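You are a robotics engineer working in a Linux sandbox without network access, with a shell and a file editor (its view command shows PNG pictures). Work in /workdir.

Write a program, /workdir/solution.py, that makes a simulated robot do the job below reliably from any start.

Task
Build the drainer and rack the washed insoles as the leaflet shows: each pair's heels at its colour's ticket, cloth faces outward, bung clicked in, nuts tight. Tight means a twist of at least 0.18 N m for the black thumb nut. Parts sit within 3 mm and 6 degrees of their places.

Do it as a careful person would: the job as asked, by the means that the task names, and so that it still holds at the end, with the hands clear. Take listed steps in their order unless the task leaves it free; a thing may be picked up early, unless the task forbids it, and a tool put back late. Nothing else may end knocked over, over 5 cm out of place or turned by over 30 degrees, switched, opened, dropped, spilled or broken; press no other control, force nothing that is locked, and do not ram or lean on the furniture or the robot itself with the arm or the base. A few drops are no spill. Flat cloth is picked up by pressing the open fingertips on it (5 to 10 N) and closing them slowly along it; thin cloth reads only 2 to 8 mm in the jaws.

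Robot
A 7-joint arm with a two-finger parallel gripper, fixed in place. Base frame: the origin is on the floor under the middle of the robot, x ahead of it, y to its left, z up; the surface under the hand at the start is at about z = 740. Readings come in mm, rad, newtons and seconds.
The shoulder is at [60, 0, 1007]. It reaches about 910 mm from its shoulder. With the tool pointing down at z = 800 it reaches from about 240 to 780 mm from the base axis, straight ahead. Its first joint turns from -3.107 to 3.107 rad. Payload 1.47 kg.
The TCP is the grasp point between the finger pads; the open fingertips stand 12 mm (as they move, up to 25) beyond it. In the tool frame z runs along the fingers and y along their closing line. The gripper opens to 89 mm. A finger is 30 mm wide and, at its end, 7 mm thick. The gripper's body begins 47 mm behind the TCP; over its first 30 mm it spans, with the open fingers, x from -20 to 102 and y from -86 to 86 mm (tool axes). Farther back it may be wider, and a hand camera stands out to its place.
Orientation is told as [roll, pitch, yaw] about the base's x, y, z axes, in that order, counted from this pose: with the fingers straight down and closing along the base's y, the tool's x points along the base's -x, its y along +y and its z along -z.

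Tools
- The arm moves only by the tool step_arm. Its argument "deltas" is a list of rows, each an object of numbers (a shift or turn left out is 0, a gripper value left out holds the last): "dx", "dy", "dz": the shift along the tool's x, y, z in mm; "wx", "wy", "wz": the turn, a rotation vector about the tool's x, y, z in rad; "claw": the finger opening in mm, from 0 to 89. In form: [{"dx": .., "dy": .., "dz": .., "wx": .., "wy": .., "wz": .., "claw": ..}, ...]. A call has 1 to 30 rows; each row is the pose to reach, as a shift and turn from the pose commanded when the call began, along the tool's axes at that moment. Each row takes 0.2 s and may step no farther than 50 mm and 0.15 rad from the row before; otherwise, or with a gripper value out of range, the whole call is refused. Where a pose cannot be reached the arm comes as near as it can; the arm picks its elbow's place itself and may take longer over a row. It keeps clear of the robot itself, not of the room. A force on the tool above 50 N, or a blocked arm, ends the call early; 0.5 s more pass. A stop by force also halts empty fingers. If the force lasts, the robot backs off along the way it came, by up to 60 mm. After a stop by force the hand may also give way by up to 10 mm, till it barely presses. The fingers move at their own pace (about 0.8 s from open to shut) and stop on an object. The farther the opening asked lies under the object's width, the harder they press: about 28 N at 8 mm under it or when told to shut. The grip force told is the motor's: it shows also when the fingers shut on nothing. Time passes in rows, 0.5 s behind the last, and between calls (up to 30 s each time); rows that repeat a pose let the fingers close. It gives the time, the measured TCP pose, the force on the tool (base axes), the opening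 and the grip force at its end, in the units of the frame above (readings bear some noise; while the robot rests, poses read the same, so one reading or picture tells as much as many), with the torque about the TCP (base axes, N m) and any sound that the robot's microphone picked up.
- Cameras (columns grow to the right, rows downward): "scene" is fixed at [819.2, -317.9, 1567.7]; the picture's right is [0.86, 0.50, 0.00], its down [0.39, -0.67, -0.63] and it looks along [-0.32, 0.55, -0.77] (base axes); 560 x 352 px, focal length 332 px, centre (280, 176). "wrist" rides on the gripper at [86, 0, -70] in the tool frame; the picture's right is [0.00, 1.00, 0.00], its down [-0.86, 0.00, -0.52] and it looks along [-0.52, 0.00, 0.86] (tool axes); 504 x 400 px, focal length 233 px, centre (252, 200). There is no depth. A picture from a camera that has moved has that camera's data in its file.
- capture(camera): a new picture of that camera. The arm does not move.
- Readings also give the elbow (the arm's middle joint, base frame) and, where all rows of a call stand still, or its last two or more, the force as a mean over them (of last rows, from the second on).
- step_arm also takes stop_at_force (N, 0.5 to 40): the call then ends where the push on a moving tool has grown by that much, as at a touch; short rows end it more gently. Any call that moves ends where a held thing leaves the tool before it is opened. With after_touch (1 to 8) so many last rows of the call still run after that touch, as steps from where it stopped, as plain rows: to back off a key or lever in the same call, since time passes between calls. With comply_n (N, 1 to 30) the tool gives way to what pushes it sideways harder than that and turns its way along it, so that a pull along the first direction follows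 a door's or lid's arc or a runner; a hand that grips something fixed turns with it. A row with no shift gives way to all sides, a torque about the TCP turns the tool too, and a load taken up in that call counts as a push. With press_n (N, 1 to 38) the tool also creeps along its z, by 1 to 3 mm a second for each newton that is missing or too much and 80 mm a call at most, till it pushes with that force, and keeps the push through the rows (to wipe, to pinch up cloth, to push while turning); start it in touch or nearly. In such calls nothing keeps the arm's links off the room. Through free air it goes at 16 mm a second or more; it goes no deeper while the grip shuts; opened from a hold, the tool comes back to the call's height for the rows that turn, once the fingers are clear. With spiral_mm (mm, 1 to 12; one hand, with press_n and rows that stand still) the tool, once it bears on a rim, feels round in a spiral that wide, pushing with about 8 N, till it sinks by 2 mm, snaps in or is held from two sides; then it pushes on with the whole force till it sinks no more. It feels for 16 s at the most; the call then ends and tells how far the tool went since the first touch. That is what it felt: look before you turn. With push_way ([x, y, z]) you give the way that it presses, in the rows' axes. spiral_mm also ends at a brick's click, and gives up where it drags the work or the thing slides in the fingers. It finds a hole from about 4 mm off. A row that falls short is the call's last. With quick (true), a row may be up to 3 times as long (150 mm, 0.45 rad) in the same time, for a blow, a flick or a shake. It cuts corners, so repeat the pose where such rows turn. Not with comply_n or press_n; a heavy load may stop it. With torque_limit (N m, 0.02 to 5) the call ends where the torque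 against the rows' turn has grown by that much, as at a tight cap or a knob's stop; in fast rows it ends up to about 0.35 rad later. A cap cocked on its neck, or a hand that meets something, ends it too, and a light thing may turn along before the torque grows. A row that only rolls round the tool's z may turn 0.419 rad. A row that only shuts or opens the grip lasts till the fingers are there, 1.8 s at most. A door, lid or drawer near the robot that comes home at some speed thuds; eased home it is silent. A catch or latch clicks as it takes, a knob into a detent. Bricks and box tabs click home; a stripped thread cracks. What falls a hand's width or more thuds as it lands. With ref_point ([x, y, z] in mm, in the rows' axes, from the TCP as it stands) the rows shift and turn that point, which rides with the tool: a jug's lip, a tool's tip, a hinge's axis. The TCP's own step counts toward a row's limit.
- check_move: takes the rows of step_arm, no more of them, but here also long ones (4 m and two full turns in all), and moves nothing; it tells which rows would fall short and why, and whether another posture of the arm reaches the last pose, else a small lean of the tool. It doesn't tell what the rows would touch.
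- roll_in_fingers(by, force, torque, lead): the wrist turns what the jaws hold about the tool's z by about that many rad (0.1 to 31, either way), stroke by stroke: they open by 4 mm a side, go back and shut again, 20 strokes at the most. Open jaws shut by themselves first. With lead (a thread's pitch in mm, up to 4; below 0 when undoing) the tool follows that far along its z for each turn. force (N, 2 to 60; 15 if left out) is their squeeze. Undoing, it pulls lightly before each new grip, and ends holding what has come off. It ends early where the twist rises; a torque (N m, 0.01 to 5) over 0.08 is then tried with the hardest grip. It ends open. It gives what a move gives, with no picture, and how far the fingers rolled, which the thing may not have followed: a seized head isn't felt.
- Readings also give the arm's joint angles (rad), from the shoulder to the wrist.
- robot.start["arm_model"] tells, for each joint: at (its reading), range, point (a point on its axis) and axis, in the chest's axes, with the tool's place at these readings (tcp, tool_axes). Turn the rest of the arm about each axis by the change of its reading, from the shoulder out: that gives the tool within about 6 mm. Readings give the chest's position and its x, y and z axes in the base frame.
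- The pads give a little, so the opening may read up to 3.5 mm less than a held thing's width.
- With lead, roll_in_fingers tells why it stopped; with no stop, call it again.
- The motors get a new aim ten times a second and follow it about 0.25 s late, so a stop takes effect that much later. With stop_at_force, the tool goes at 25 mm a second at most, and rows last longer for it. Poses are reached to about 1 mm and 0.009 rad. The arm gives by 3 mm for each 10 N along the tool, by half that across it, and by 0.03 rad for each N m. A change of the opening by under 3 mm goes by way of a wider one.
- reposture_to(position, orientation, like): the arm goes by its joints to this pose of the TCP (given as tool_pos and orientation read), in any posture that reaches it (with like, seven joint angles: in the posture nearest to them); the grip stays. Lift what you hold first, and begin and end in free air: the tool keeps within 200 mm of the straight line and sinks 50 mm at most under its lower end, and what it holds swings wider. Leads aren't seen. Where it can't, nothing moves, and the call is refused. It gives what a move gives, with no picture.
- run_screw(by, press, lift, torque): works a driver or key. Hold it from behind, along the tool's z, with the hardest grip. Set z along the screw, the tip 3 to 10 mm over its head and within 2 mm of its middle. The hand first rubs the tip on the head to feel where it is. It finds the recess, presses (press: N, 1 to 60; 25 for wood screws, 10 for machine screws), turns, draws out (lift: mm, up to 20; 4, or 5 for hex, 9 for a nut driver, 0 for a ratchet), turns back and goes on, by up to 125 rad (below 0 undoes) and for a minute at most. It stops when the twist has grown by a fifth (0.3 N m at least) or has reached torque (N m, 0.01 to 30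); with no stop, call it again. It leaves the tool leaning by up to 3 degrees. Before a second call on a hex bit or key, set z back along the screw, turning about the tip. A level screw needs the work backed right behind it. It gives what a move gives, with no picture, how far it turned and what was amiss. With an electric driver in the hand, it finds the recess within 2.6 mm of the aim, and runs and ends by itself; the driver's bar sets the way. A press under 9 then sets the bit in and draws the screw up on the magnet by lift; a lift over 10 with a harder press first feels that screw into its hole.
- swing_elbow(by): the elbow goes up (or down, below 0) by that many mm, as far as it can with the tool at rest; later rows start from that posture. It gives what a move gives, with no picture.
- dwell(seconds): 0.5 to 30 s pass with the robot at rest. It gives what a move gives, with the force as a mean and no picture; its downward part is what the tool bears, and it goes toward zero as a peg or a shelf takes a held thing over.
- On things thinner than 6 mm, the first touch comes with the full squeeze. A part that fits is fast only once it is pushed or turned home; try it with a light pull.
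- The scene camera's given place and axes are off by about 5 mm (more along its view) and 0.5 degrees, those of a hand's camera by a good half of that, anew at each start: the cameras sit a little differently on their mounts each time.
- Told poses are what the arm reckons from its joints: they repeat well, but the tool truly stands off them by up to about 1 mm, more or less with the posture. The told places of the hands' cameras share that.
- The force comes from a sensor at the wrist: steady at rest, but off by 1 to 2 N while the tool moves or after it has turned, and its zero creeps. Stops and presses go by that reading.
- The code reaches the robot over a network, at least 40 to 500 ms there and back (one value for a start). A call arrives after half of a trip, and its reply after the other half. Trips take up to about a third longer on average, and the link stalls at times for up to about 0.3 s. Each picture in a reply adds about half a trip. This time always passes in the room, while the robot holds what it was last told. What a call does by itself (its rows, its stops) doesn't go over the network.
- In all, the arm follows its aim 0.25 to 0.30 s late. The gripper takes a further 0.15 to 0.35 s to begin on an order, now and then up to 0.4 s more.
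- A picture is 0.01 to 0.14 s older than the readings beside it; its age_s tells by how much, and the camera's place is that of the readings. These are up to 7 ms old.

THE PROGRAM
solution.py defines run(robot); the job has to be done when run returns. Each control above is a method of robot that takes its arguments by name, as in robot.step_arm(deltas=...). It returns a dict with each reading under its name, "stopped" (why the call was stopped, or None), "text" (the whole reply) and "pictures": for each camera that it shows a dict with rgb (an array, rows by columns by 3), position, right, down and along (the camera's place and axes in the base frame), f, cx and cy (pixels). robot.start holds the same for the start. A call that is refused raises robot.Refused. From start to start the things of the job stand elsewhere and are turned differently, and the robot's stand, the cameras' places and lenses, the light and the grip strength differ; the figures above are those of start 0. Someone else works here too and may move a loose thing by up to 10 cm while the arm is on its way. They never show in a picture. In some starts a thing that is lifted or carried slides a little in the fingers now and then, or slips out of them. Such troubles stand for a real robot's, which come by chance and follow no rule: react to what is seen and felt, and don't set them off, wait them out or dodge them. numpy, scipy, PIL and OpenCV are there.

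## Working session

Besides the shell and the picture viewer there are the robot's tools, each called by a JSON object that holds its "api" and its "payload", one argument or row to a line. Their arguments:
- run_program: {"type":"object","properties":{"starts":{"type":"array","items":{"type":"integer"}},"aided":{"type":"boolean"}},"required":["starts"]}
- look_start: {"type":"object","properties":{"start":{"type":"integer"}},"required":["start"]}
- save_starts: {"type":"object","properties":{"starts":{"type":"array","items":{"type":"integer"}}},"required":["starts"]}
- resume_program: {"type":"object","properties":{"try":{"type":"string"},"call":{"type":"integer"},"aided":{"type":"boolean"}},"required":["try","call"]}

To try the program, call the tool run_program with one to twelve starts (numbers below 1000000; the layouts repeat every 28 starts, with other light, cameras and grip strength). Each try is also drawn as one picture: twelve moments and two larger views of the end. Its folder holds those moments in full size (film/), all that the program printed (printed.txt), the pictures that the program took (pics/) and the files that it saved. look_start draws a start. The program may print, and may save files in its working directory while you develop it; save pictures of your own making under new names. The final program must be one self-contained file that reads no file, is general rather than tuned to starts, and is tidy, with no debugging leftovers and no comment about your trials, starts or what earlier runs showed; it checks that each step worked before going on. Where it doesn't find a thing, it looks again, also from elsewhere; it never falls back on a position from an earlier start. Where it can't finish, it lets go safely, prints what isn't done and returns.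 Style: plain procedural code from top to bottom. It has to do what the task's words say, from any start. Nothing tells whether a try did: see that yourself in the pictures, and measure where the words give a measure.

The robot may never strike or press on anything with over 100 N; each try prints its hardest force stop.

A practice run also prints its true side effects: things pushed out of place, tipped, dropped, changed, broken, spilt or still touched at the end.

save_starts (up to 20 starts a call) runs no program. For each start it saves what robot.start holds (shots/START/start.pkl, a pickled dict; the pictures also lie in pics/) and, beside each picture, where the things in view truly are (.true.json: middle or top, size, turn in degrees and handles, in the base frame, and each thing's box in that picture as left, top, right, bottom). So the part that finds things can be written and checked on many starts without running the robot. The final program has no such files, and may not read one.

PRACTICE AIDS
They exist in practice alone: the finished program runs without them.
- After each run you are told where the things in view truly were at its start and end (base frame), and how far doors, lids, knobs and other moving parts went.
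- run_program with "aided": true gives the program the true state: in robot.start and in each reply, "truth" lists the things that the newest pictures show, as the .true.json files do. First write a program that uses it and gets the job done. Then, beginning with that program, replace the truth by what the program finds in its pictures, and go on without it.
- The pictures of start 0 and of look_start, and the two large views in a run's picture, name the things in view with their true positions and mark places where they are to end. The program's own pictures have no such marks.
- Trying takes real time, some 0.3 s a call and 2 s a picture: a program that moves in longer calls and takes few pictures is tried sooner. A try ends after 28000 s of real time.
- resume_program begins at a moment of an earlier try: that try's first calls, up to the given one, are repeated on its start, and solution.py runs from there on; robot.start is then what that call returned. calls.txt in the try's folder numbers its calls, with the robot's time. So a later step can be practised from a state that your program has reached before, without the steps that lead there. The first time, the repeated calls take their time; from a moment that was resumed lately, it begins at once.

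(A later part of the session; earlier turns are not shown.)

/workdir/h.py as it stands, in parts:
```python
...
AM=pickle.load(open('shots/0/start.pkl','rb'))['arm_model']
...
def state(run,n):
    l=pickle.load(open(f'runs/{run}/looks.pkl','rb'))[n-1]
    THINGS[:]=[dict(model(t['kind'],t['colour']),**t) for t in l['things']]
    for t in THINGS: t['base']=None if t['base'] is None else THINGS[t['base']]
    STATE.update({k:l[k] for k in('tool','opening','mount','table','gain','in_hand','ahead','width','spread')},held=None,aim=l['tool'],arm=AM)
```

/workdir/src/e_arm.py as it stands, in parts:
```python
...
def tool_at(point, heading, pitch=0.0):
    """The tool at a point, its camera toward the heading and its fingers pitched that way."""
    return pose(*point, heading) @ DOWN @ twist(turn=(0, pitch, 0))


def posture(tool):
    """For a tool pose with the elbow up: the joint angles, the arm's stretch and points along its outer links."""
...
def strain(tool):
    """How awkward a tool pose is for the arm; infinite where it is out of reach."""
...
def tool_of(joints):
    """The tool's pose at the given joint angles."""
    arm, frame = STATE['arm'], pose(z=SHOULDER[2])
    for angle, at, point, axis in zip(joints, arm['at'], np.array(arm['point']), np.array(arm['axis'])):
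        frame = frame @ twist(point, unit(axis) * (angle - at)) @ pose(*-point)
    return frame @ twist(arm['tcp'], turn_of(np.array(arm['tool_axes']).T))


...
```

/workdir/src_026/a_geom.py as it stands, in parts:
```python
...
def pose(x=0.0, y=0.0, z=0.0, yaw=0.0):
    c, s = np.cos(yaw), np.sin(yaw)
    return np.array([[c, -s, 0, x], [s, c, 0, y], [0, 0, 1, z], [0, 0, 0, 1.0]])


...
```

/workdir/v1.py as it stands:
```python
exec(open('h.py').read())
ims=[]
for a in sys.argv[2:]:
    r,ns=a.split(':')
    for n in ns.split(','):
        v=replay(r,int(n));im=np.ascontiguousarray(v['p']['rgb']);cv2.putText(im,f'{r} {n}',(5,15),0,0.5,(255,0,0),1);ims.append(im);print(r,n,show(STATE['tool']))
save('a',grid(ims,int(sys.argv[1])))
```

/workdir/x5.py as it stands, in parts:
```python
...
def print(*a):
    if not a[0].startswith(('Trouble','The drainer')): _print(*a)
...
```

{"api": "run_program", "payload": {
  "starts": [144,145,146,147,148,149,150,151],
  "aided": true
}}

```text
start 144: the program ran to its end; ended at 981 s after 448 calls; force stops 0; side effects: none; picture: runs/027_start144/film.png
truly, at the start (base frame, mm): drainer pan middle [371.0, 318.0, 824.0], turned -44.0 degrees; slotted comb middle [561.0, 229.0, 764.0], turned 45.0 degrees; slotted comb middle [554.0, 440.0, 764.0], turned 111.0 degrees; washed grey insole middle [174.0, 554.0, 792.0], turned -48.0 degrees; washed grey insole middle [117.0, 616.0, 792.0], turned -48.0 degrees; grey ticket middle [507.0, -1.0, 764.0], turned -44.0 degrees; washed blue insole middle [212.0, 513.0, 791.0], turned -48.0 degrees; washed blue insole middle [79.0, 658.0, 791.0], turned -48.0 degrees; blue ticket middle [444.0, 60.0, 764.0], turned -44.0 degrees; washed orange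 insole middle [136.0, 596.0, 789.0], turned -48.0 degrees; washed orange insole middle [193.0, 534.0, 789.0], turned -48.0 degrees; orange ticket middle [539.0, -32.0, 764.0], turned -44.0 degrees; washed purple insole middle [98.0, 637.0, 788.0], turned -48.0 degrees; washed purple insole middle [155.0, 575.0, 788.0], turned -48.0 degrees; purple ticket middle [476.0, 29.0, 764.0], turned -44.0 degrees; carrying handle middle [654.0, 200.0, 746.0], turned 33.0 degrees
truly, at the end (base frame, mm): drainer pan middle [371.0, 318.0, 824.0], turned -44.0 degrees; slotted comb middle [411.0, 360.0, 772.0], turned 136.0 degrees; slotted comb middle [328.0, 275.0, 772.0], turned -44.0 degrees; washed grey insole middle [174.0, 554.0, 792.0], turned -48.0 degrees; washed grey insole middle [117.0, 616.0, 792.0], turned -48.0 degrees; grey ticket middle [342.0, 233.0, 768.0], turned 74.0 degrees; washed blue insole middle [212.0, 513.0, 791.0], turned -48.0 degrees; washed blue insole middle [79.0, 658.0, 791.0], turned -48.0 degrees; blue ticket middle [307.0, 265.0, 751.0], turned -129.0 degrees; washed orange insole middle [136.0, 596.0, 789.0], turned -48.0 degrees; washed orange insole middle [193.0, 534.0, 789.0], turned -48.0 degrees; orange ticket middle [538.0, -32.0, 764.0], turned -44.0 degrees; washed purple insole middle [98.0, 637.0, 788.0], turned -48.0 degrees; washed purple insole middle [155.0, 575.0, 788.0], turned -48.0 degrees; purple ticket middle [475.0, 29.0, 764.0], turned -44.0 degrees; carrying handle middle [654.0, 200.0, 746.0], turned 33.0 degrees
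FAILED grey ticket
FAILED blue ticket

start 145: the program ran to its end; ended at 1857 s after 875 calls; force stops 0; side effects: none; picture: runs/027_start145/film.png
truly, at the start (base frame, mm): drainer pan middle [411.0, 350.0, 824.0], turned -44.0 degrees; slotted comb middle [602.0, 256.0, 764.0], turned 49.0 degrees; slotted comb middle [641.0, 221.0, 764.0], turned 42.0 degrees; washed grey insole middle [180.0, 524.0, 792.0], turned -59.0 degrees; washed grey insole middle [136.0, 595.0, 792.0], turned -59.0 degrees; grey ticket middle [500.0, 43.0, 764.0], turned -57.0 degrees; washed blue insole middle [209.0, 476.0, 791.0], turned -59.0 degrees; washed blue insole middle [107.0, 643.0, 791.0], turned -59.0 degrees; blue ticket middle [452.0, 117.0, 764.0], turned -57.0 degrees; washed orange insole middle [151.0, 571.0, 789.0], turned -59.0 degrees; washed orange insole middle [195.0, 500.0, 789.0], turned -59.0 degrees; orange ticket middle [524.0, 6.0, 764.0], turned -57.0 degrees; washed purple insole middle [122.0, 619.0, 788.0], turned -59.0 degrees; washed purple insole middle [166.0, 548.0, 788.0], turned -59.0 degrees; purple ticket middle [476.0, 80.0, 764.0], turned -57.0 degrees; carrying handle middle [725.0, 242.0, 746.0], turned 44.0 degrees
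truly, at the end (base frame, mm): drainer pan middle [411.0, 350.0, 824.0], turned -44.0 degrees; slotted comb middle [581.0, -10.0, 859.0], turned 156.0 degrees; slotted comb middle [452.0, 393.0, 772.0], turned -44.0 degrees; washed grey insole middle [180.0, 524.0, 792.0], turned -59.0 degrees; washed grey insole middle [136.0, 595.0, 792.0], turned -59.0 degrees; grey ticket middle [500.0, 43.0, 764.0], turned -57.0 degrees; washed blue insole middle [209.0, 476.0, 791.0], turned -59.0 degrees; washed blue insole middle [107.0, 643.0, 791.0], turned -59.0 degrees; blue ticket middle [452.0, 117.0, 764.0], turned -57.0 degrees; washed orange insole middle [151.0, 571.0, 789.0], turned -59.0 degrees; washed orange insole middle [195.0, 500.0, 789.0], turned -59.0 degrees; orange ticket middle [523.0, 6.0, 764.0], turned -57.0 degrees; purple ticket middle [476.0, 80.0, 764.0], turned -57.0 degrees; carrying handle middle [725.0, 242.0, 746.0], turned 44.0 degrees; handle post middle [712.0, 139.0, 817.0], turned -39.0 degrees; handle post middle [749.0, 186.0, 817.0], turned -39.0 degrees
FAILED red bung
solution.py:997: UserWarning: Gimbal lock detected. Setting third angle to zero since it is not possible to uniquely determine all angles.
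  swing_to(path[0])
Stopped: row 1 steps farther than a row can; nothing moved.
Not done: white comb, grey ticket, blue ticket, orange ticket, purple ticket, grey insole, grey insole, blue insole, blue insole, orange insole, orange insole, purple insole, purple insole, black post, black post, teal handle, black nut, black nut.

start 146: the program ran to its end; ended at 2225 s after 1129 calls; force stops 0; side effects: none; picture: runs/027_start146/film.png
truly, at the start (base frame, mm): drainer pan middle [484.0, -44.0, 824.0], turned 179.0 degrees; slotted comb middle [254.0, -67.0, 764.0], turned 91.0 degrees; slotted comb middle [706.0, -494.0, 764.0], turned 11.0 degrees; washed grey insole middle [457.0, 270.0, 792.0], turned -72.0 degrees; washed grey insole middle [432.0, 350.0, 792.0], turned -72.0 degrees; grey ticket middle [317.0, -335.0, 764.0], turned -85.0 degrees; washed blue insole middle [474.0, 217.0, 791.0], turned -72.0 degrees; washed blue insole middle [415.0, 404.0, 791.0], turned -72.0 degrees; blue ticket middle [309.0, -247.0, 764.0], turned -85.0 degrees; washed orange insole middle [440.0, 324.0, 789.0], turned -72.0 degrees; washed orange insole middle [466.0, 244.0, 789.0], turned -72.0 degrees; orange ticket middle [322.0, -379.0, 764.0], turned -85.0 degrees; washed purple insole middle [423.0, 377.0, 788.0], turned -72.0 degrees; washed purple insole middle [449.0, 297.0, 788.0], turned -72.0 degrees; purple ticket middle [313.0, -291.0, 764.0], turned -85.0 degrees; carrying handle middle [585.0, -287.0, 746.0], turned -4.0 degrees
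truly, at the end (base frame, mm): drainer pan middle [484.0, -44.0, 824.0], turned 179.0 degrees; slotted comb middle [264.0, -68.0, 764.0], turned 95.0 degrees; slotted comb middle [483.0, -103.0, 772.0], turned -1.0 degrees; washed grey insole middle [457.0, 270.0, 792.0], turned -72.0 degrees; washed grey insole middle [432.0, 350.0, 792.0], turned -72.0 degrees; grey ticket middle [572.0, 85.0, 770.0], turned -1.0 degrees; washed blue insole middle [474.0, 217.0, 791.0], turned -72.0 degrees; washed blue insole middle [415.0, 404.0, 791.0], turned -72.0 degrees; blue ticket middle [512.0, -76.0, 751.0], turned -119.0 degrees; washed orange insole middle [440.0, 324.0, 789.0], turned -72.0 degrees; washed orange insole middle [466.0, 244.0, 789.0], turned -72.0 degrees; orange ticket middle [321.0, -378.0, 764.0], turned -84.0 degrees; washed purple insole middle [423.0, 377.0, 788.0], turned -72.0 degrees; washed purple insole middle [449.0, 297.0, 788.0], turned -72.0 degrees; purple ticket middle [312.0, -291.0, 764.0], turned -85.0 degrees; carrying handle middle [585.0, -287.0, 746.0], turned -4.0 degrees
solution.py:997: UserWarning: Gimbal lock detected. Setting third angle to zero since it is not possible to uniquely determine all angles.
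  swing_to(path[0])
FAILED white comb
FAILED blue ticket

start 147: the program ran to its end; ended at 1986 s after 918 calls; force stops 0; side effects: none; picture: runs/027_start147/film.png
truly, at the start (base frame, mm): drainer pan middle [405.0, 39.0, 824.0], turned -89.0 degrees; slotted comb middle [495.0, -150.0, 764.0], turned 0.0 degrees; slotted comb middle [438.0, -197.0, 764.0], turned -3.0 degrees; washed grey insole middle [480.0, 349.0, 792.0], turned -102.0 degrees; washed grey insole middle [497.0, 431.0, 792.0], turned -102.0 degrees; grey ticket middle [276.0, -293.0, 764.0], turned -91.0 degrees; washed blue insole middle [468.0, 294.0, 791.0], turned -102.0 degrees; washed blue insole middle [509.0, 486.0, 791.0], turned -102.0 degrees; blue ticket middle [277.0, -205.0, 764.0], turned -91.0 degrees; washed orange insole middle [491.0, 404.0, 789.0], turned -102.0 degrees; washed orange insole middle [474.0, 322.0, 789.0], turned -102.0 degrees; orange ticket middle [275.0, -337.0, 764.0], turned -91.0 degrees; washed purple insole middle [503.0, 459.0, 788.0], turned -102.0 degrees; washed purple insole middle [485.0, 377.0, 788.0], turned -102.0 degrees; purple ticket middle [276.0, -249.0, 764.0], turned -91.0 degrees; carrying handle middle [490.0, -267.0, 746.0], turned 2.0 degrees
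truly, at the end (base frame, mm): drainer pan middle [405.0, 39.0, 824.0], turned -89.0 degrees; slotted comb middle [344.0, 37.0, 772.0], turned 91.0 degrees; slotted comb middle [464.0, 41.0, 772.0], turned -89.0 degrees; washed grey insole middle [480.0, 349.0, 792.0], turned -102.0 degrees; washed grey insole middle [497.0, 431.0, 792.0], turned -102.0 degrees; grey ticket middle [271.0, 121.0, 770.0], turned -88.0 degrees; washed blue insole middle [468.0, 294.0, 791.0], turned -102.0 degrees; washed blue insole middle [509.0, 486.0, 791.0], turned -102.0 degrees; blue ticket middle [316.0, -25.0, 760.0], turned 148.0 degrees; washed orange insole middle [491.0, 404.0, 789.0], turned -102.0 degrees; washed orange insole middle [474.0, 322.0, 789.0], turned -102.0 degrees; orange ticket middle [274.0, 8.0, 770.0], turned -88.0 degrees; washed purple insole middle [503.0, 459.0, 788.0], turned -102.0 degrees; washed purple insole middle [485.0, 377.0, 788.0], turned -102.0 degrees; purple ticket middle [276.0, -49.0, 770.0], turned -88.0 degrees; carrying handle middle [490.0, -267.0, 746.0], turned 2.0 degrees
FAILED blue ticket

start 148: the program ran to its end; ended at 1248 s after 704 calls; force stops 0; side effects: none; picture: runs/027_start148/film.png
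truly, at the start (base frame, mm): drainer pan middle [514.0, -51.0, 824.0], turned -9.0 degrees; slotted comb middle [563.0, -251.0, 764.0], turned -3.0 degrees; slotted comb middle [575.0, -296.0, 764.0], turned -3.0 degrees; washed grey insole middle [461.0, 251.0, 792.0], turned -91.0 degrees; washed grey insole middle [463.0, 335.0, 792.0], turned -91.0 degrees; grey ticket middle [346.0, -348.0, 764.0], turned -91.0 degrees; washed blue insole middle [460.0, 195.0, 791.0], turned -91.0 degrees; washed blue insole middle [464.0, 391.0, 791.0], turned -91.0 degrees; blue ticket middle [347.0, -260.0, 764.0], turned -91.0 degrees; washed orange insole middle [462.0, 307.0, 789.0], turned -91.0 degrees; washed orange insole middle [460.0, 223.0, 789.0], turned -91.0 degrees; orange ticket middle [345.0, -392.0, 764.0], turned -91.0 degrees; washed purple insole middle [464.0, 363.0, 788.0], turned -91.0 degrees; washed purple insole middle [462.0, 279.0, 788.0], turned -91.0 degrees; purple ticket middle [347.0, -304.0, 764.0], turned -91.0 degrees; carrying handle middle [541.0, -354.0, 746.0], turned 2.0 degrees
truly, at the end (base frame, mm): drainer pan middle [514.0, -51.0, 824.0], turned -9.0 degrees; slotted comb middle [505.0, -111.0, 772.0], turned -9.0 degrees; slotted comb middle [524.0, 7.0, 772.0], turned -9.0 degrees; washed grey insole middle [461.0, 251.0, 792.0], turned -91.0 degrees; washed grey insole middle [463.0, 335.0, 792.0], turned -91.0 degrees; grey ticket middle [389.0, -267.0, 760.0], turned -53.0 degrees; washed blue insole middle [460.0, 195.0, 791.0], turned -91.0 degrees; washed blue insole middle [464.0, 391.0, 791.0], turned -91.0 degrees; blue ticket middle [466.0, -177.0, 770.0], turned 170.0 degrees; washed orange insole middle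 [462.0, 307.0, 789.0], turned -91.0 degrees; washed orange insole middle [460.0, 223.0, 789.0], turned -91.0 degrees; orange ticket middle [521.0, -186.0, 770.0], turned -10.0 degrees; washed purple insole middle [464.0, 363.0, 788.0], turned -91.0 degrees; washed purple insole middle [462.0, 279.0, 788.0], turned -91.0 degrees; purple ticket middle [575.0, -195.0, 770.0], turned -9.0 degrees; carrying handle middle [541.0, -354.0, 746.0], turned 2.0 degrees
FAILED grey ticket

start 149: the program ran to its end; ended at 1231 s after 576 calls; force stops 0; side effects: none; picture: runs/027_start149/film.png
truly, at the start (base frame, mm): drainer pan middle [399.0, 325.0, 824.0], turned -42.0 degrees; slotted comb middle [581.0, 217.0, 764.0], turned 47.0 degrees; slotted comb middle [596.0, 173.0, 764.0], turned 45.0 degrees; washed grey insole middle [208.0, 587.0, 792.0], turned -16.0 degrees; washed grey insole middle [127.0, 611.0, 792.0], turned -16.0 degrees; grey ticket middle [527.0, 7.0, 764.0], turned -43.0 degrees; washed blue insole middle [262.0, 571.0, 791.0], turned -16.0 degrees; washed blue insole middle [74.0, 627.0, 791.0], turned -16.0 degrees; blue ticket middle [463.0, 67.0, 764.0], turned -43.0 degrees; washed orange insole middle [154.0, 603.0, 789.0], turned -16.0 degrees; washed orange insole middle [235.0, 579.0, 789.0], turned -16.0 degrees; orange ticket middle [559.0, -23.0, 764.0], turned -43.0 degrees; washed purple insole middle [101.0, 619.0, 788.0], turned -16.0 degrees; washed purple insole middle [181.0, 595.0, 788.0], turned -16.0 degrees; purple ticket middle [495.0, 37.0, 764.0], turned -43.0 degrees; carrying handle middle [676.0, 196.0, 746.0], turned 46.0 degrees
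truly, at the end (base frame, mm): drainer pan middle [399.0, 325.0, 824.0], turned -42.0 degrees; slotted comb middle [359.0, 279.0, 772.0], turned -41.0 degrees; slotted comb middle [438.0, 369.0, 772.0], turned -42.0 degrees; washed grey insole middle [209.0, 589.0, 792.0], turned -17.0 degrees; washed grey insole middle [129.0, 614.0, 792.0], turned -17.0 degrees; grey ticket middle [368.0, 234.0, 751.0], turned 77.0 degrees; washed blue insole middle [263.0, 573.0, 791.0], turned -17.0 degrees; washed blue insole middle [75.0, 630.0, 791.0], turned -17.0 degrees; blue ticket middle [462.0, 67.0, 764.0], turned -43.0 degrees; washed orange insole middle [155.0, 606.0, 789.0], turned -17.0 degrees; washed orange insole middle [236.0, 581.0, 789.0], turned -17.0 degrees; orange ticket middle [558.0, -24.0, 764.0], turned -43.0 degrees; washed purple insole middle [102.0, 622.0, 788.0], turned -17.0 degrees; washed purple insole middle [182.0, 598.0, 788.0], turned -17.0 degrees; purple ticket middle [494.0, 36.0, 764.0], turned -43.0 degrees; carrying handle middle [676.0, 196.0, 746.0], turned 46.0 degrees
FAILED red bung
FAILED grey ticket

start 150: the program ran to its end; ended at 1579 s after 969 calls; force stops 0; side effects: none; picture: runs/027_start150/film.png
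truly, at the start (base frame, mm): drainer pan middle [393.0, 399.0, 824.0], turned -46.0 degrees; slotted comb middle [554.0, 254.0, 764.0], turned -132.0 degrees; slotted comb middle [567.0, 211.0, 764.0], turned 46.0 degrees; washed grey insole middle [221.0, 632.0, 792.0], turned -45.0 degrees; washed grey insole middle [162.0, 691.0, 792.0], turned -45.0 degrees; grey ticket middle [465.0, 53.0, 764.0], turned -43.0 degrees; washed blue insole middle [261.0, 592.0, 791.0], turned -45.0 degrees; washed blue insole middle [122.0, 730.0, 791.0], turned -45.0 degrees; blue ticket middle [401.0, 113.0, 764.0], turned -43.0 degrees; washed orange insole middle [182.0, 671.0, 789.0], turned -45.0 degrees; washed orange insole middle [241.0, 612.0, 789.0], turned -45.0 degrees; orange ticket middle [497.0, 23.0, 764.0], turned -43.0 degrees; washed purple insole middle [142.0, 711.0, 788.0], turned -45.0 degrees; washed purple insole middle [202.0, 651.0, 788.0], turned -45.0 degrees; purple ticket middle [433.0, 83.0, 764.0], turned -43.0 degrees; carrying handle middle [638.0, 218.0, 746.0], turned 43.0 degrees
truly, at the end (base frame, mm): drainer pan middle [393.0, 399.0, 824.0], turned -46.0 degrees; slotted comb middle [349.0, 358.0, 772.0], turned -46.0 degrees; slotted comb middle [436.0, 440.0, 772.0], turned 134.0 degrees; washed grey insole middle [221.0, 632.0, 792.0], turned -45.0 degrees; washed grey insole middle [162.0, 691.0, 792.0], turned -45.0 degrees; grey ticket middle [239.0, 369.0, 770.0], turned 134.0 degrees; washed blue insole middle [261.0, 592.0, 791.0], turned -45.0 degrees; washed blue insole middle [122.0, 730.0, 791.0], turned -45.0 degrees; blue ticket middle [278.0, 329.0, 770.0], turned 134.0 degrees; washed orange insole middle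 [182.0, 671.0, 789.0], turned -45.0 degrees; washed orange insole middle [241.0, 612.0, 789.0], turned -45.0 degrees; orange ticket middle [316.0, 288.0, 770.0], turned 134.0 degrees; washed purple insole middle [142.0, 711.0, 788.0], turned -45.0 degrees; washed purple insole middle [202.0, 651.0, 788.0], turned -45.0 degrees; purple ticket middle [356.0, 247.0, 770.0], turned 133.0 degrees; carrying handle middle [638.0, 217.0, 746.0], turned 43.0 degrees

start 151: the program ran to its end; ended at 2227 s after 1048 calls; force stops 0; side effects: none; picture: runs/027_start151/film.png
truly, at the start (base frame, mm): drainer pan middle [536.0, -81.0, 824.0], turned 176.0 degrees; slotted comb middle [299.0, -457.0, 764.0], turned -87.0 degrees; slotted comb middle [584.0, -292.0, 764.0], turned -12.0 degrees; washed grey insole middle [495.0, 215.0, 792.0], turned -75.0 degrees; washed grey insole middle [473.0, 296.0, 792.0], turned -75.0 degrees; grey ticket middle [343.0, -347.0, 764.0], turned -90.0 degrees; washed blue insole middle [509.0, 161.0, 791.0], turned -75.0 degrees; washed blue insole middle [459.0, 350.0, 791.0], turned -75.0 degrees; blue ticket middle [343.0, -259.0, 764.0], turned -90.0 degrees; washed orange insole middle [481.0, 269.0, 789.0], turned -75.0 degrees; washed orange insole middle [502.0, 188.0, 789.0], turned -75.0 degrees; orange ticket middle [343.0, -391.0, 764.0], turned -90.0 degrees; washed purple insole middle [466.0, 323.0, 788.0], turned -75.0 degrees; washed purple insole middle [488.0, 242.0, 788.0], turned -75.0 degrees; purple ticket middle [343.0, -303.0, 764.0], turned -90.0 degrees; carrying handle middle [532.0, -363.0, 746.0], turned 0.0 degrees
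truly, at the end (base frame, mm): drainer pan middle [537.0, -80.0, 824.0], turned 176.0 degrees; slotted comb middle [550.0, -471.0, 755.0], turned -90.0 degrees; slotted comb middle [533.0, -139.0, 772.0], turned -4.0 degrees; washed grey insole middle [495.0, 215.0, 792.0], turned -75.0 degrees; washed grey insole middle [473.0, 296.0, 792.0], turned -75.0 degrees; grey ticket middle [630.0, 46.0, 770.0], turned -4.0 degrees; washed blue insole middle [509.0, 161.0, 791.0], turned -75.0 degrees; washed blue insole middle [459.0, 350.0, 791.0], turned -75.0 degrees; blue ticket middle [574.0, 50.0, 770.0], turned -3.0 degrees; washed orange insole middle [481.0, 269.0, 789.0], turned -75.0 degrees; washed orange insole middle [502.0, 188.0, 789.0], turned -75.0 degrees; orange ticket middle [517.0, 53.0, 770.0], turned -3.0 degrees; washed purple insole middle [466.0, 323.0, 788.0], turned -75.0 degrees; washed purple insole middle [488.0, 242.0, 788.0], turned -75.0 degrees; purple ticket middle [444.0, -23.0, 760.0], turned 11.0 degrees; carrying handle middle [532.0, -365.0, 746.0], turned 1.0 degrees
FAILED white comb
FAILED purple ticket
```

```bash
cd /workdir; for s in 144 145 146 147 148 149 150 151; do echo == $s; ./K 027_start$s '; D' 520; done
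```

```text
== 144
75 red bung; #26 1.40; g 16; D; #33 1.10; F0.64; g 21; sd 0.02; #40 1.27; g 15; home 6.58
189 white comb; g 13; D; #50 1.38; e2 t90; F0.00; g 47; sd -0.11; F0.00; g 47; sd -0.12; g 13; home 0.60; placed 0.49
290 white comb; g 13; D; #62 0.97; e1 t0; g 13; home 0.51; placed 0.49
362 grey ticket; g 6.10; D; #74 1.00; e0 t0; GAVE UP no way to grip the grey ticket was found; FAILED
405 blue ticket; g 6.10; D; #82 0.90; e1 t90; GAVE UP no way to grip the blue ticket was found; FAILED
== 145
75 red bung; #26 1.40; !not where it was; #33 1.41; g 15; D; #40 1.33; g 12; home 11; !it did not go home; sd 3.77; #48 1.36; g 11; home 10; !it did not go home; sd 3.40; #56 1.37; g 11; home 10; !it did not go home; sd 4.36; #64 1.37; g 12; home 11; !it did not go home; sd 3.88; #72 1.37; g 11; home 11; !it did not go home; sd 3.92; #80 1.38; g 11; home 10; !it did not go home; sd 3.41; #88 1.38; g 11; home 9.78; !it did not go home; FAILED; sd 2.19
446 white comb; g 14; D; #98 0.93; e0 t29; F1.00; !met something; #105 0.93; e1 t29; F1.00; !met something; #112 0.93; e1 t29; F1.00; g 14; sd 4.02; g 14; home -0.00; placed 0.45
599 white comb; g 14; D; #126 1.37; e0 t90; F0.00; g 48; sd -0.05; !a move fell short; #133 0.61; #139 0.38; #145 0.48; #151 0.46; e1 t89; !a move was stopped; #157 0.47; #163 1.29; e1 t118; F0.00; g 48; sd 0.33
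== 146
75 red bung; #26 1.42; g 15; D; #33 1.16; F0.64; g 21; sd 0.04; #40 1.24; g 15; home 6.12
185 white comb; F1.00; g 13; D; #50 1.27; e1 t86; F0.00; g 47; sd -0.54; !a move fell short; #57 0.44; #63 1.31; e1 t96; F0.00; g 47; sd -0.46; F1.00; g 13; sd -0.79; g 13; home 0.20; placed 0.51
367 white comb; g 13; D; #77 0.75; #83 0.45; e9 t22/0; !not where it was; #90 0.76; #96 0.47; e9 t22/0; !not where it was; #103 0.76; #109 0.51; e9 t22/0; !not where it was; #116 0.75; #122 0.46; e9 t22/0; !not where it was; #129 0.76; #135 0.49; e9 t22/0; !not where it was; #142 0.76; #148 0.52; e9 t22/0; !not where it was; #155 0.76; #161 0.45; e9 t22/0; !not where it was; #168 0.75; #174 0.49; e9 t22/0; !not where it was; FAILED
823 grey ticket; g 6.00; D; #183 0.86; e0 t0; g 6.00; home -0.10; placed 0.63
887 blue ticket; g 6.00; D; #194 0.91; e11 t27/90; F1.00; g 0.00; !no hold; #201 1.35; e1 t89; F0.00; g 0.00; !no hold; #208 1.36; e1 t90; NUDGE [21 33] 0.00 0.00 0.80; #214 1.35; e1 t90; NUDGE [20 34] 0.00 0.00 0.80; #220 1.33; e0 t90; NUDGE [19 34] 0.00 0.00 0.80; #226 1.34; e0 t90; NUDGE [19 34] 0.00 0.00 0.80; #232 1.35; e0 t90; NUDGE [19 34] 0.00 0.00 0.80; #238 1.34; e0 t90; NUDGE [19 34] 0.00 0.00 0.80; FAILED
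== 147
75 red bung; #26 1.40; g 15; D; #33 1.06; F0.64; g 21; sd 0.79; #40 1.22; g 15; home 8.29
188 white comb; g 14; D; #50 1.20; e1 t77; F0.00; g 48; sd 0.53; g 14; home -0.13; placed 0.46
271 white comb; g 14; D; #62 1.10; e1 t90; F0.00; g 48; sd 5.21; F1.00; !a move fell short; #69 0.47; #78 0.45; #84 0.53; #90 0.54; #96 1.30; e1 t90; F0.00; g 48; sd 0.51; g 14; home -0.12; placed 0.51
519 grey ticket; g 6.00; D; #108 0.84; e184 t49/90; F1.00; g 0.00; !no hold; #115 0.60; #121 0.68; #127 0.77; e168 t92; F1.00; !not where it was; #134 0.82; e5 t76/90; F1.00; g 6.00; sd 11; g 6.00; home -0.20; placed 0.74
721 blue ticket; g 6.00; D; #147 0.86; e1 t90; GAVE UP no way to grip the blue ticket was found; FAILED
765 orange ticket; g 6.00; D; #155 1.25; e0 t89; F1.00; g 23; sd -0.37; g 6.00; home -0.31; placed 0.79
850 purple ticket; g 6.00; D; #168 0.82; e1 t0; g 6.00; home 0.01; placed 0.79
== 148
75 red bung; #26 1.39; g 15; D; #33 1.21; F0.64; g 21; sd -0.34; #40 1.30; g 14; home 6.72
186 white comb; g 14; D; #50 1.18; e0 t107; F0.00; g 48; sd 0.72; F1.00; g 14; sd -0.22; g 14; home 0.24; placed 0.49
296 white comb; g 14; D; #64 0.91; e1 t0; g 14; home -0.86; placed 0.52
362 grey ticket; g 6.00; D; #76 0.54; #82 0.62; #88 0.52; #94 0.81; e231 t0; GAVE UP no way to grip the grey ticket was found; FAILED
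463 blue ticket; g 6.00; D; #102 1.42; e0 t90; F0.00; g 24; sd 0.10; F1.00; g 24; sd 1.79; g 6.00; home -0.10; placed 0.69
565 orange ticket; g 6.00; D; #117 1.34; e0 t89; F1.00; g 24; sd -0.28; g 6.00; home 0.10; placed 0.64
643 purple ticket; g 6.00; D; #130 0.96; e1 t2; g 6.00; home -0.07; placed 0.72
== 149
75 red bung; #26 1.45; g 15; D; #33 1.33; g 12; home 10; !it did not go home; sd 3.82; #41 1.35; g 11; home 10; !it did not go home; !it slipped out of the fingers; #49 1.40; g 12; home 11; !it did not go home; sd 3.42; #57 1.33; g 17; home 10; !it did not go home; sd 3.50; #65 1.35; F-1.00; g 22; !it slipped out of the fingers; #72 1.25; F-0.26; g 21; sd 2.06; #79 1.23; F0.64; g 21; sd -0.14; FAILED
401 white comb; g 14; D; #88 0.89; e1 t10; g 14; home -0.41; placed 0.48
534 grey ticket; g 6.00; D; #112 1.24; e0 t89; GAVE UP no way to grip the grey ticket was found; FAILED
== 150
75 red bung; g 15; D; #28 1.16; g 15; home 6.51
127 white comb; g 14; D; #38 1.30; e1 t91; F0.00; g 48; sd -0.21; g 14; home -0.28; placed 0.46
209 white comb; g 14; D; #50 1.36; e0 t90; F0.00; g 48; sd 0.53; g 14; home 25; !it did not go home; sd 7.45; #58 1.03; e1 t0; g 14; home 0.10; placed 0.50
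477 grey ticket; g 6.00; D; #70 0.58; #76 0.65; #82 0.73; e6 t25/0; g 6.00; home 7.32; placed 0.48
641 blue ticket; g 6.00; D; #93 0.88; e1 t2; g 6.00; home 3.19; placed 0.68
705 orange ticket; g 6.00; D; #104 0.86; e0 t89; F1.00; g 24; sd 4.31; g 6.00; home 0.10; placed 0.79
790 purple ticket; g 6.00; D; #117 0.85; e0 t90; NUDGE [77 -19] 0.00 0.00 0.00; #123 1.11; e1 t89; F0.00; g 24; sd 0.03; F0.00; g 24; sd 0.04; F0.00; g 24; sd -0.06; F1.00; g 24; sd 1.41; g 6.00; home 0.11; placed 0.73
== 151
75 red bung; #26 1.38; g 15; D; #33 1.20; F0.64; g 22; sd -0.54; #40 1.35; g 15; home 6.44
189 white comb; g 14; D; #50 1.18; e0 t90; F0.00; g 47; sd 0.12; g 14; home 0.35; placed 0.53
277 white comb; g 14; D; #62 1.21; e0 t122; F0.00; !met something; #69 1.21; e0 t118; F0.00; g 31; !no hold; #76 1.21; e0 t118; F0.00; g 31; !no hold; #83 1.22; e0 t118; F0.00; g 31; !no hold; #90 1.23; e0 t118; F0.00; !met something; #97 1.22; e0 t118; F0.00; g 31; !no hold; #104 1.22; e0 t117; F0.00; g 29; !no hold; #111 1.17; e0 t88; F0.00; g 49; sd -0.26; FAILED
680 blue ticket; g 6.10; D; #131 1.19; e1 t89; F1.00; g 24; sd -0.53; g 6.10; home -0.09; placed 0.74
786 orange ticket; g 6.10; D; #144 1.34; e0 t89; F0.00; g 24; sd 0.03; F1.00; g 24; sd -0.65; g 6.10; home 0.01; placed 0.62
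920 purple ticket; g 6.10; D; #159 1.09; e0 t89; NUDGE [3.61 -49] 0.00 3.14 0.30; #165 1.12; e1 t88; NUDGE [32 -23] 0.00 0.00 0.90; #171 1.14; e1 t87; GAVE UP no way to grip the purple ticket was found; FAILED
```

```bash
cd /workdir && export OMP_NUM_THREADS=1; python v1.py 4 027_start144:73,81 027_start146:193,207 027_start147:146 027_start148:69,93 027_start149:111 027_start151:158,170 027_start146:76 027_start151:68 027_start145:39,47 027_start149:32 027_start145:132
```

```text
027_start144 73 279.1 288.6 840.3 52.9
027_start144 81 246.2 315.1 839.6 59.3
027_start146 193 490.1 7.6 984.9 1.0
027_start146 207 489.4 9.7 984.7 1.2
027_start147 146 324.1 64.5 840.0 13.6
027_start148 69 325.6 -322.3 985.4 -50.3
027_start148 93 389.0 53.7 984.9 9.0
027_start149 111 300.2 290.4 839.7 50.2
027_start151 158 430.6 68.3 840.4 10.1
027_start151 170 429.2 63.2 840.4 9.5
027_start146 76 297.7 32.9 940.2 7.9
027_start151 68 502.2 96.1 940.2 12.0
027_start145 39 358.9 371.0 985.0 50.8
027_start145 47 528.3 143.1 984.9 17.1
027_start149 32 321.3 339.4 984.8 52.2
027_start145 132 501.0 211.3 985.0 25.6
```

View /workdir/v/a.png

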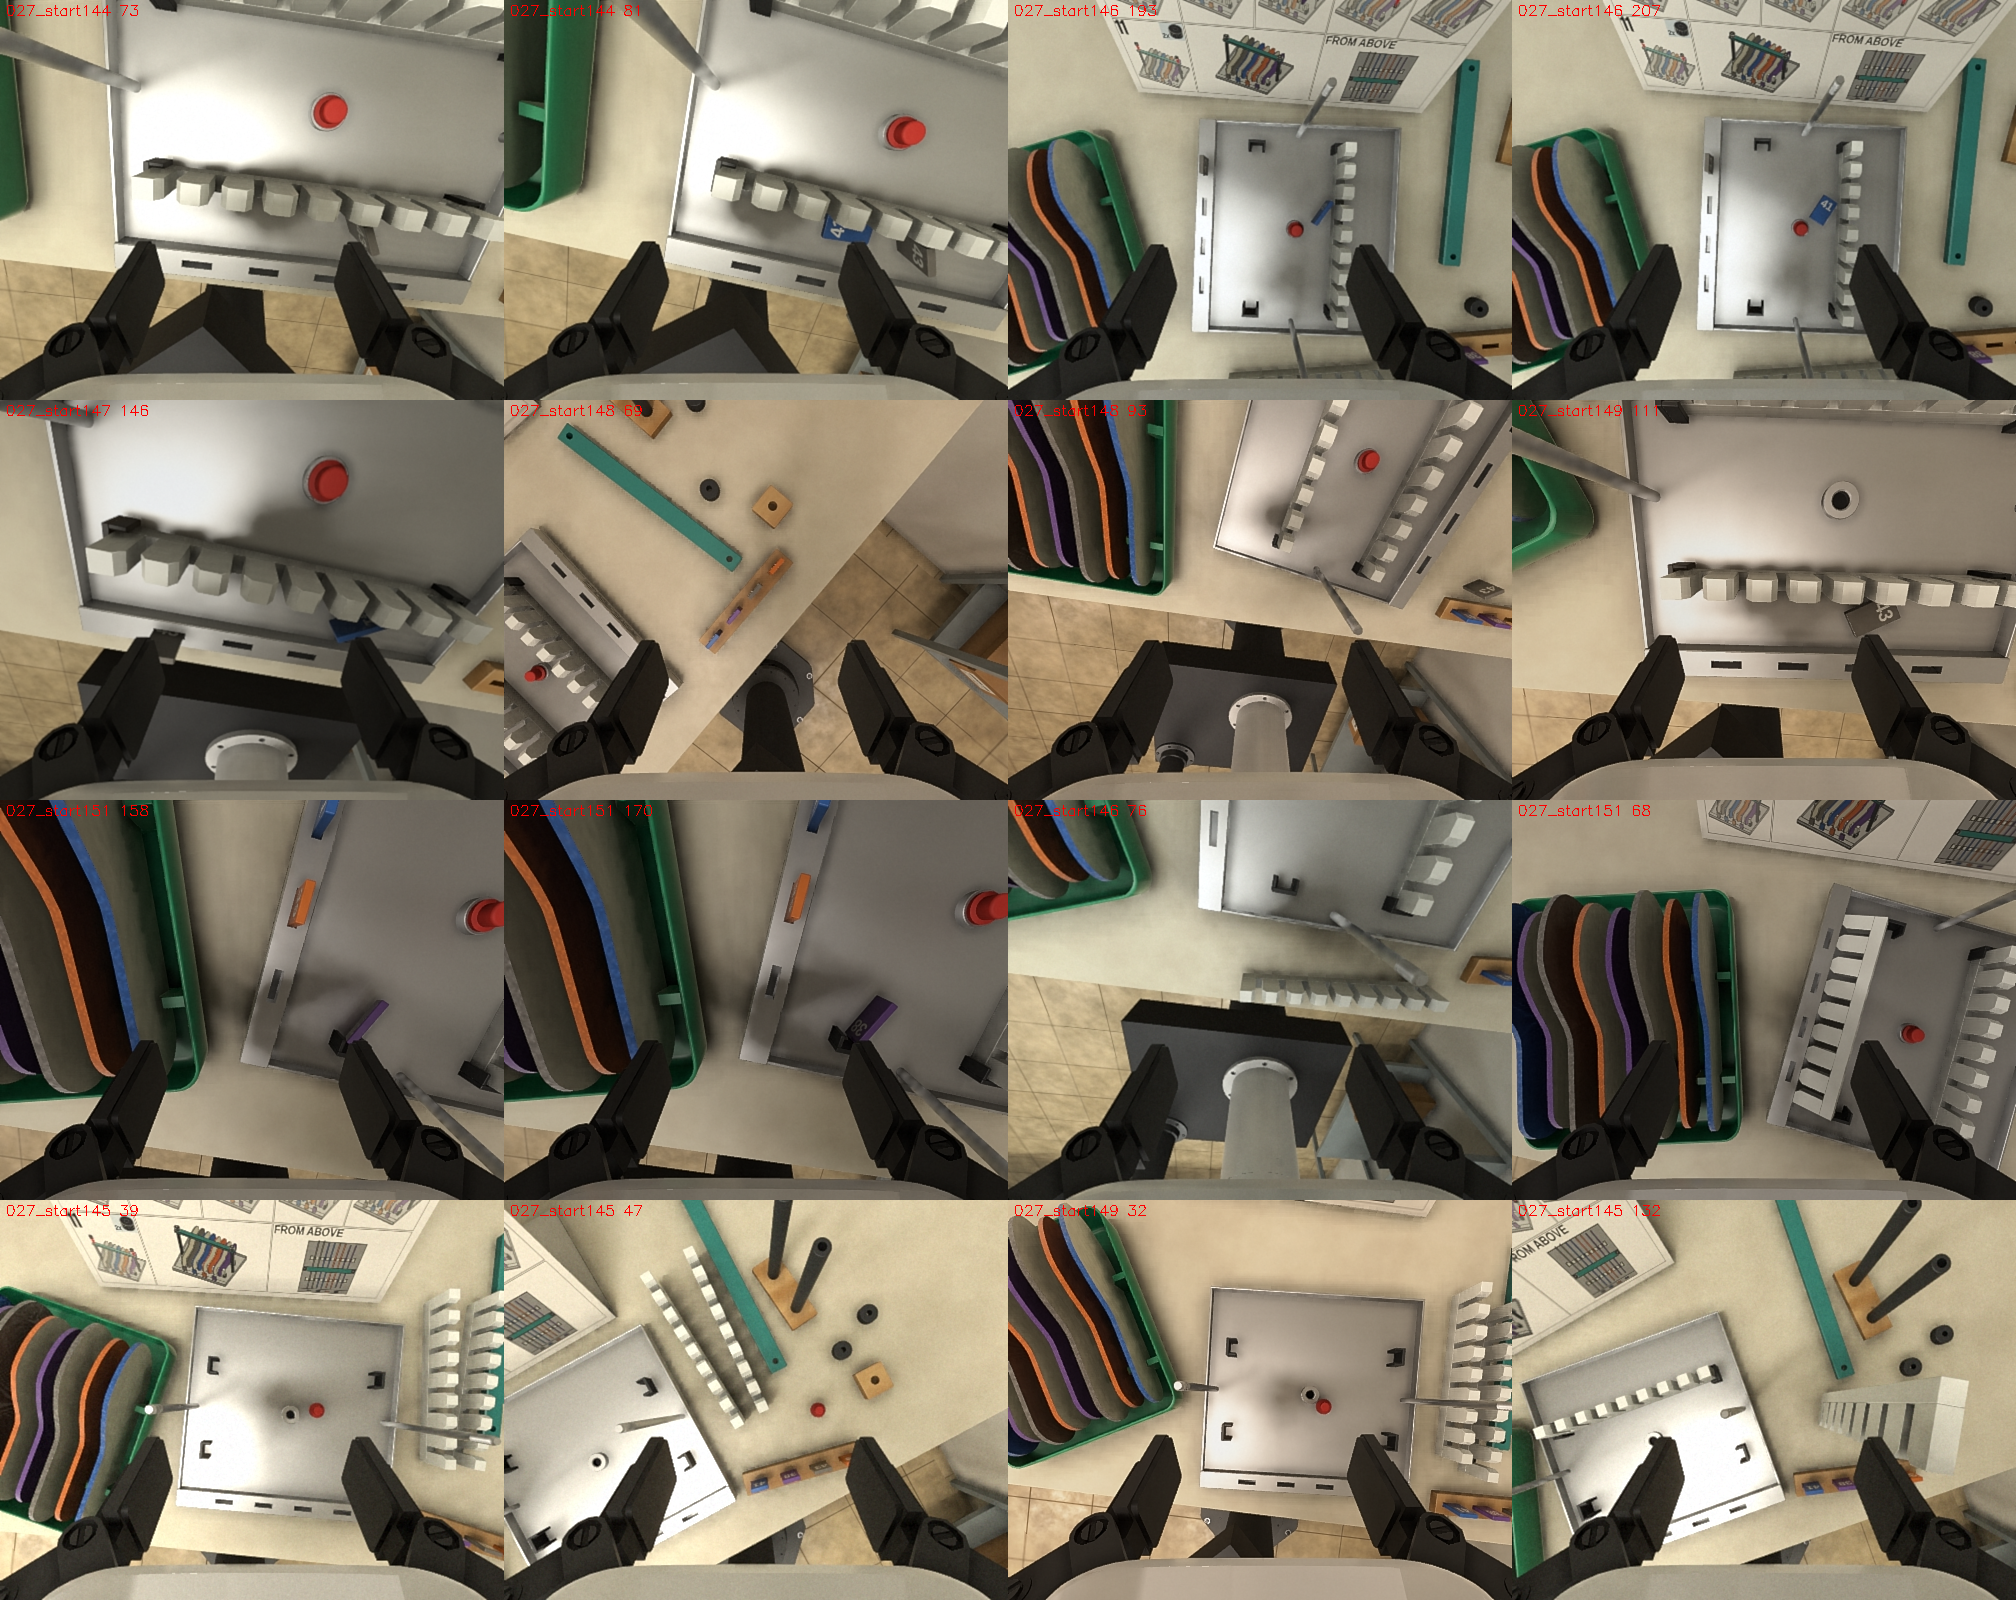

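```bash
cd /workdir && for s in 145 146 147; do echo == $s; grep -B9 -m1 'fell short' runs/027_start$s/log.txt | cut -c1-230; done; grep -B8 -A3 'STOPPED' runs/027_start145/log.txt | cut -c1-260; echo; grep -A14 -m1 'NUDGE' runs/027_start146/log.txt | cut -c1-200;  grep -B14 -m1 'NUDGE' runs/027_start146/log.txt | grep -v split| cut -c1-200
```

```text
== 145
 658 127 1435     > stopped in row 4: TOUCH | 
 658 127 1435  set down -0.05
 660 127 1437  plan 2.63 ([-56. 0. 47.5] 0.00 0)
 662 127 1441   split -4.66
 662 127 1441   split -5.64
 662 127 1441   split 25.39
 667 127 1452     > None | out of reach, approached as far as the arm can: row 4 (row 4: joint 5 at its end (1 is at the shoulder); short by 28.0 mm and 0.0 rad)
 668 127 1453     > None | out of reach, approached as far as the arm can: row 1 (row 1: joint 5 at its end (1 is at the shoulder); short by 26.0 mm and 0.0 rad)
 669 127 1454     > None | out of reach, approached as far as the arm can: row 1 (row 1: joint 5 at its end (1 is at the shoulder); short by 24.0 mm and 0.0 rad)
 669 127 1454  TROUBLE a move fell short
== 146
 239  51  476   settle [-0.22 -0.52 -0.72 -0.16 -0.08 -0.72]
 240  51  478     > stopped in row 4: TOUCH | 
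 240  51  478  set down -0.54
 242  51  480  plan 2.57 ([-56. 0. 47.5] 0.00 0)
 244  51  484   split 11.97
 244  51  484   split 13.81
 248  51  493     > None | out of reach, approached as far as the arm can: row 4 (row 4: joint 5 at its end (1 is at the shoulder); short by 28.0 mm and 0.0 rad)
 249  51  494     > None | out of reach, approached as far as the arm can: row 1 (row 1: joint 5 at its end (1 is at the shoulder); short by 20.0 mm and 0.017 rad)
 250  51  495     > None | out of reach, approached as far as the arm can: row 1 (row 1: joint 5 at its end (1 is at the shoulder); short by 18.0 mm and 0.017 rad)
 250  51  495  TROUBLE a move fell short
== 147
 322  63  722   settle [-0.21 -0.42 -0.28 0.46 -0.59 -0.28]
 323  63  724     > stopped in row 3: TOUCH | 
 323  63  724  set down 5.21
 325  63  727  plan inf None
 325  63  727  plan 1.79 ([-13.42 0. 39.49] 0.71 0.00)
 325  63  727  FETCH 559.4 -145.0 740.0 -166.19 1.00 [-0.64 -0.16 -0.76]
 327  63  735   split 6.35
 331  63  742     > None | out of reach, approached as far as the arm can: row 1 (row 1: the arm is stretched; short by 17.0 mm and 0.0 rad)
 332  63  744     > None | out of reach, approached as far as the arm can: row 1 (row 1: the arm is stretched; short by 17.0 mm and 0.0 rad)
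 332  63  744  TROUBLE a move fell short
 862 164 1830   carry 17 [118] [ 57 95 112 127 139 125]
 863 164 1835   settle carried [-0.08 0. 0.11 0. -0.07 -0.06 0.02]
 864 164 1836   settle [-0.05 -0.29 -0.6 -0.2 0.1 -0.6 ]
 865 164 1838     > stopped in row 4: TOUCH | 
 865 164 1838  set down 0.33
 867 164 1840  plan 2.05 ([-1.13 0. 49.34] 0.14 0)
 873 164 1853     > None | out of reach, approached as far as the arm can: row 15 (row 15: joint 5 at its end (1 is at the shoulder); short by 6.0 mm and 0.017 rad)
 873 164 1853   settle [ 0.14 -0.02 -91.64]
 873 164 1853  STOPPED row 1 steps farther than a row can; nothing moved
 875 164 1856 END cpu 708.55

 985 208 1916  NUDGE [21.13 33.97] 0.00 0.00 0.80
 990 208 1943     > stopped in row 5: TOUCH | 
1002 211 1959  trace [510.22 -77.46] (0.78 0.64 1.30) [510.5 -76.55 751.05]
1012 214 1974  close (0.82 0.65 1.35) [510.37 -76.71 751.05] [ 0. 1. -0.]
1012 214 1974  ERR [-1. -1. 0.] 90 90
1012 214 1974  plan inf None
1012 214 1974  plan 5 None
1012 214 1974  plan 5 None
1012 214 1974  plan inf None
1012 214 1974  plan inf None
1012 214 1974  NUDGE [20.34 34.44] 0.00 0.00 0.80
1017 214 2001     > stopped in row 6: TOUCH | 
1029 217 2015  trace [510.37 -76.71] (0.76 0.63 1.27) [511.16 -76.14 751.05]
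1039 220 2028  close (0.88 0.64 1.33) [511.11 -76.04 751.34] [ 0.02 1. -0. ]
1039 220 2028  ERR [ 0. -0. 0.] 90 90
 953 201 1862  plan 3.65 ([ 0. 24.06 16.5 ] -1.57 0.14)
 953 201 1862  FETCH 483.3 -396.5 743.0 -133.13 0.00 [ 0. 0. -1.]
 960 202 1882  seen 0.61 [ 0.2 -0. -0.22]
 962 202 1884   settle [ 0.03 0.24 -0.1 ]
 963 202 1885  gripped 0.00
 964 202 1886  TROUBLE the fingers did not get hold of it
 975 205 1901  trace [517.27 -68.12] (0.78 0.62 1.28) [510.21 -77.6 751.05]
 985 208 1916  close (0.81 0.68 1.36) [510.22 -77.46 751.05] [0. 1. 0.]
 985 208 1916  ERR [-1. -0. 0.] 90 90
 985 208 1916  plan inf None
 985 208 1916  plan 5 None
 985 208 1916  plan 5 None
 985 208 1916  plan inf None
 985 208 1916  plan inf None
 985 208 1916  NUDGE [21.13 33.97] 0.00 0.00 0.80
```

```bash
cd /workdir && export OMP_NUM_THREADS=1; cat > t42.py <<'E'
exec(open('h.py').read())
print(AM['range'])
state('027_start147',63);rng=np.random.default_rng(0);R=[]
for i in range(3000):
    t=tool_at((rng.uniform(300,850),0,rng.uniform(760,1000)),rng.uniform(-3.14,3.14),rng.uniform(-1.7,1.7))@pose(yaw=rng.uniform(-.3,.3))
    if strain(t)<np.inf:
        j,s,_=posture(t);R.append((abs(j[4]),j[5],s,norm((tool_of(j)-t)[:3,3])))
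R=np.array(R)
for a in np.arange(0,3.2,.4):
    m=(R[:,0]>a)&(R[:,0]<a+.4);print(round(a,1),m.sum(),np.percentile(R[m,3],[50,90,100]),np.percentile(R[m&(R[:,1]>.45),3],[50,90,100]))
E
python t42.py; sed -n '326,333p' runs/027_start147/calls.txt | cut -c1-330; cat t36.py t37.py
```

```text
[[-3.05433, 3.05433], [-2.02458, 2.05949], [-3.05433, 3.05433], [-0.05236, 3.15905], [-3.05433, 3.05433], [-1.65806, 3.10669], [-3.05433, 3.05433]]
0.0 757 [ 0.1   0.15 27.98] [0.1  0.15 5.84]
0.4 451 [0.11 0.15 7.91] [0.11 0.15 2.31]
0.8 328 [ 0.11  0.15 11.34] [0.1  0.14 0.58]
1.2 194 [  0.12   0.28 164.64] [  0.11   0.14 164.64]
1.6 135 [  0.12   0.27 146.19] [0.12 0.14 0.6 ]
2.0 102 [  0.12   1.77 166.97] [0.1  0.13 0.16]
2.4 84 [  0.11  75.02 191.87] [0.1  0.13 3.97]
2.8 50 [  0.1  102.73 165.47] [  0.1    0.12 165.47]
326 734.9 s step_arm
327 737.5 s reposture_to
328 739.7 s reposture_to
329 741.1 s step_arm
330 742.5 s step_arm
331 743.5 s step_arm
332 745.0 s step_arm
333 747.1 s step_arm
exec(open('h.py').read());a=sys.argv[1:];sys.argv=sys.argv[:1];exec(open('t21.py').read())
def take(p,plan): t=p['pose']@plan['grip'];O.append(f"take(w{plan['width']:.0f} o{plan['opening']:.0f} x{plan['grip'][0,3]:.0f} p{np.arctan2(t[2,0],-t[2,2]):.1f} s{t[2,1]:.1f})")
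def current(run,n):
    "index of the part being worked on at look n, and its step"
    st=[l.split() for l in open(f'runs/{run}/log.txt') if ' STEP' in l];st=[w for w in st if int(w[1])<n];w=st[-1]
    state(run,int(w[1])+1);p0=np.array(w[6:9],float)
    return min([i for i,t in enumerate(THINGS) if t['kind']==w[5]],key=lambda i:norm(THINGS[i]['pose'][:3,3]-p0)),len(st)-1
def refind(run,n):
    i,k=current(run,n);V=[replay(run,n-j) for j in (5,2,1,0)];state(run,n);part=THINGS[i]
    search_freely(part,V[1:]+V[:1],20+size_of(part).max()/2);return part,steps()[k][1]
if a and ':' in a[0]:
  for x in a:
    run,n=x.split(':');part,seat=refind(run,int(n))
    print(x,'%.0f'%np.degrees(np.arccos(min(part['pose'][2,2],1))),go(part,seat),flush=True)
import sys;b=sys.argv[1:];sys.argv=sys.argv[:1];exec(open('t36.py').read())
ims=[]
for x in b:
    run,n=x.split(':');n=int(n);i,k=current(run,n);V=[replay(run,n+j) for j in (2,1,0)][::-1];part=THINGS[i]
    print(search_freely(part,V,140+size_of(part).max()/3),STATE['tried'][0][3:],middle_of(part),part['pose'][2])
    ims+=[draw(v,1,[part])[:300] for v in V]+[np.uint8(np.dstack([clues_of(v,part)[:300,:,3]]*3)*255) for v in V]
save('a',grid(ims,3))
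```

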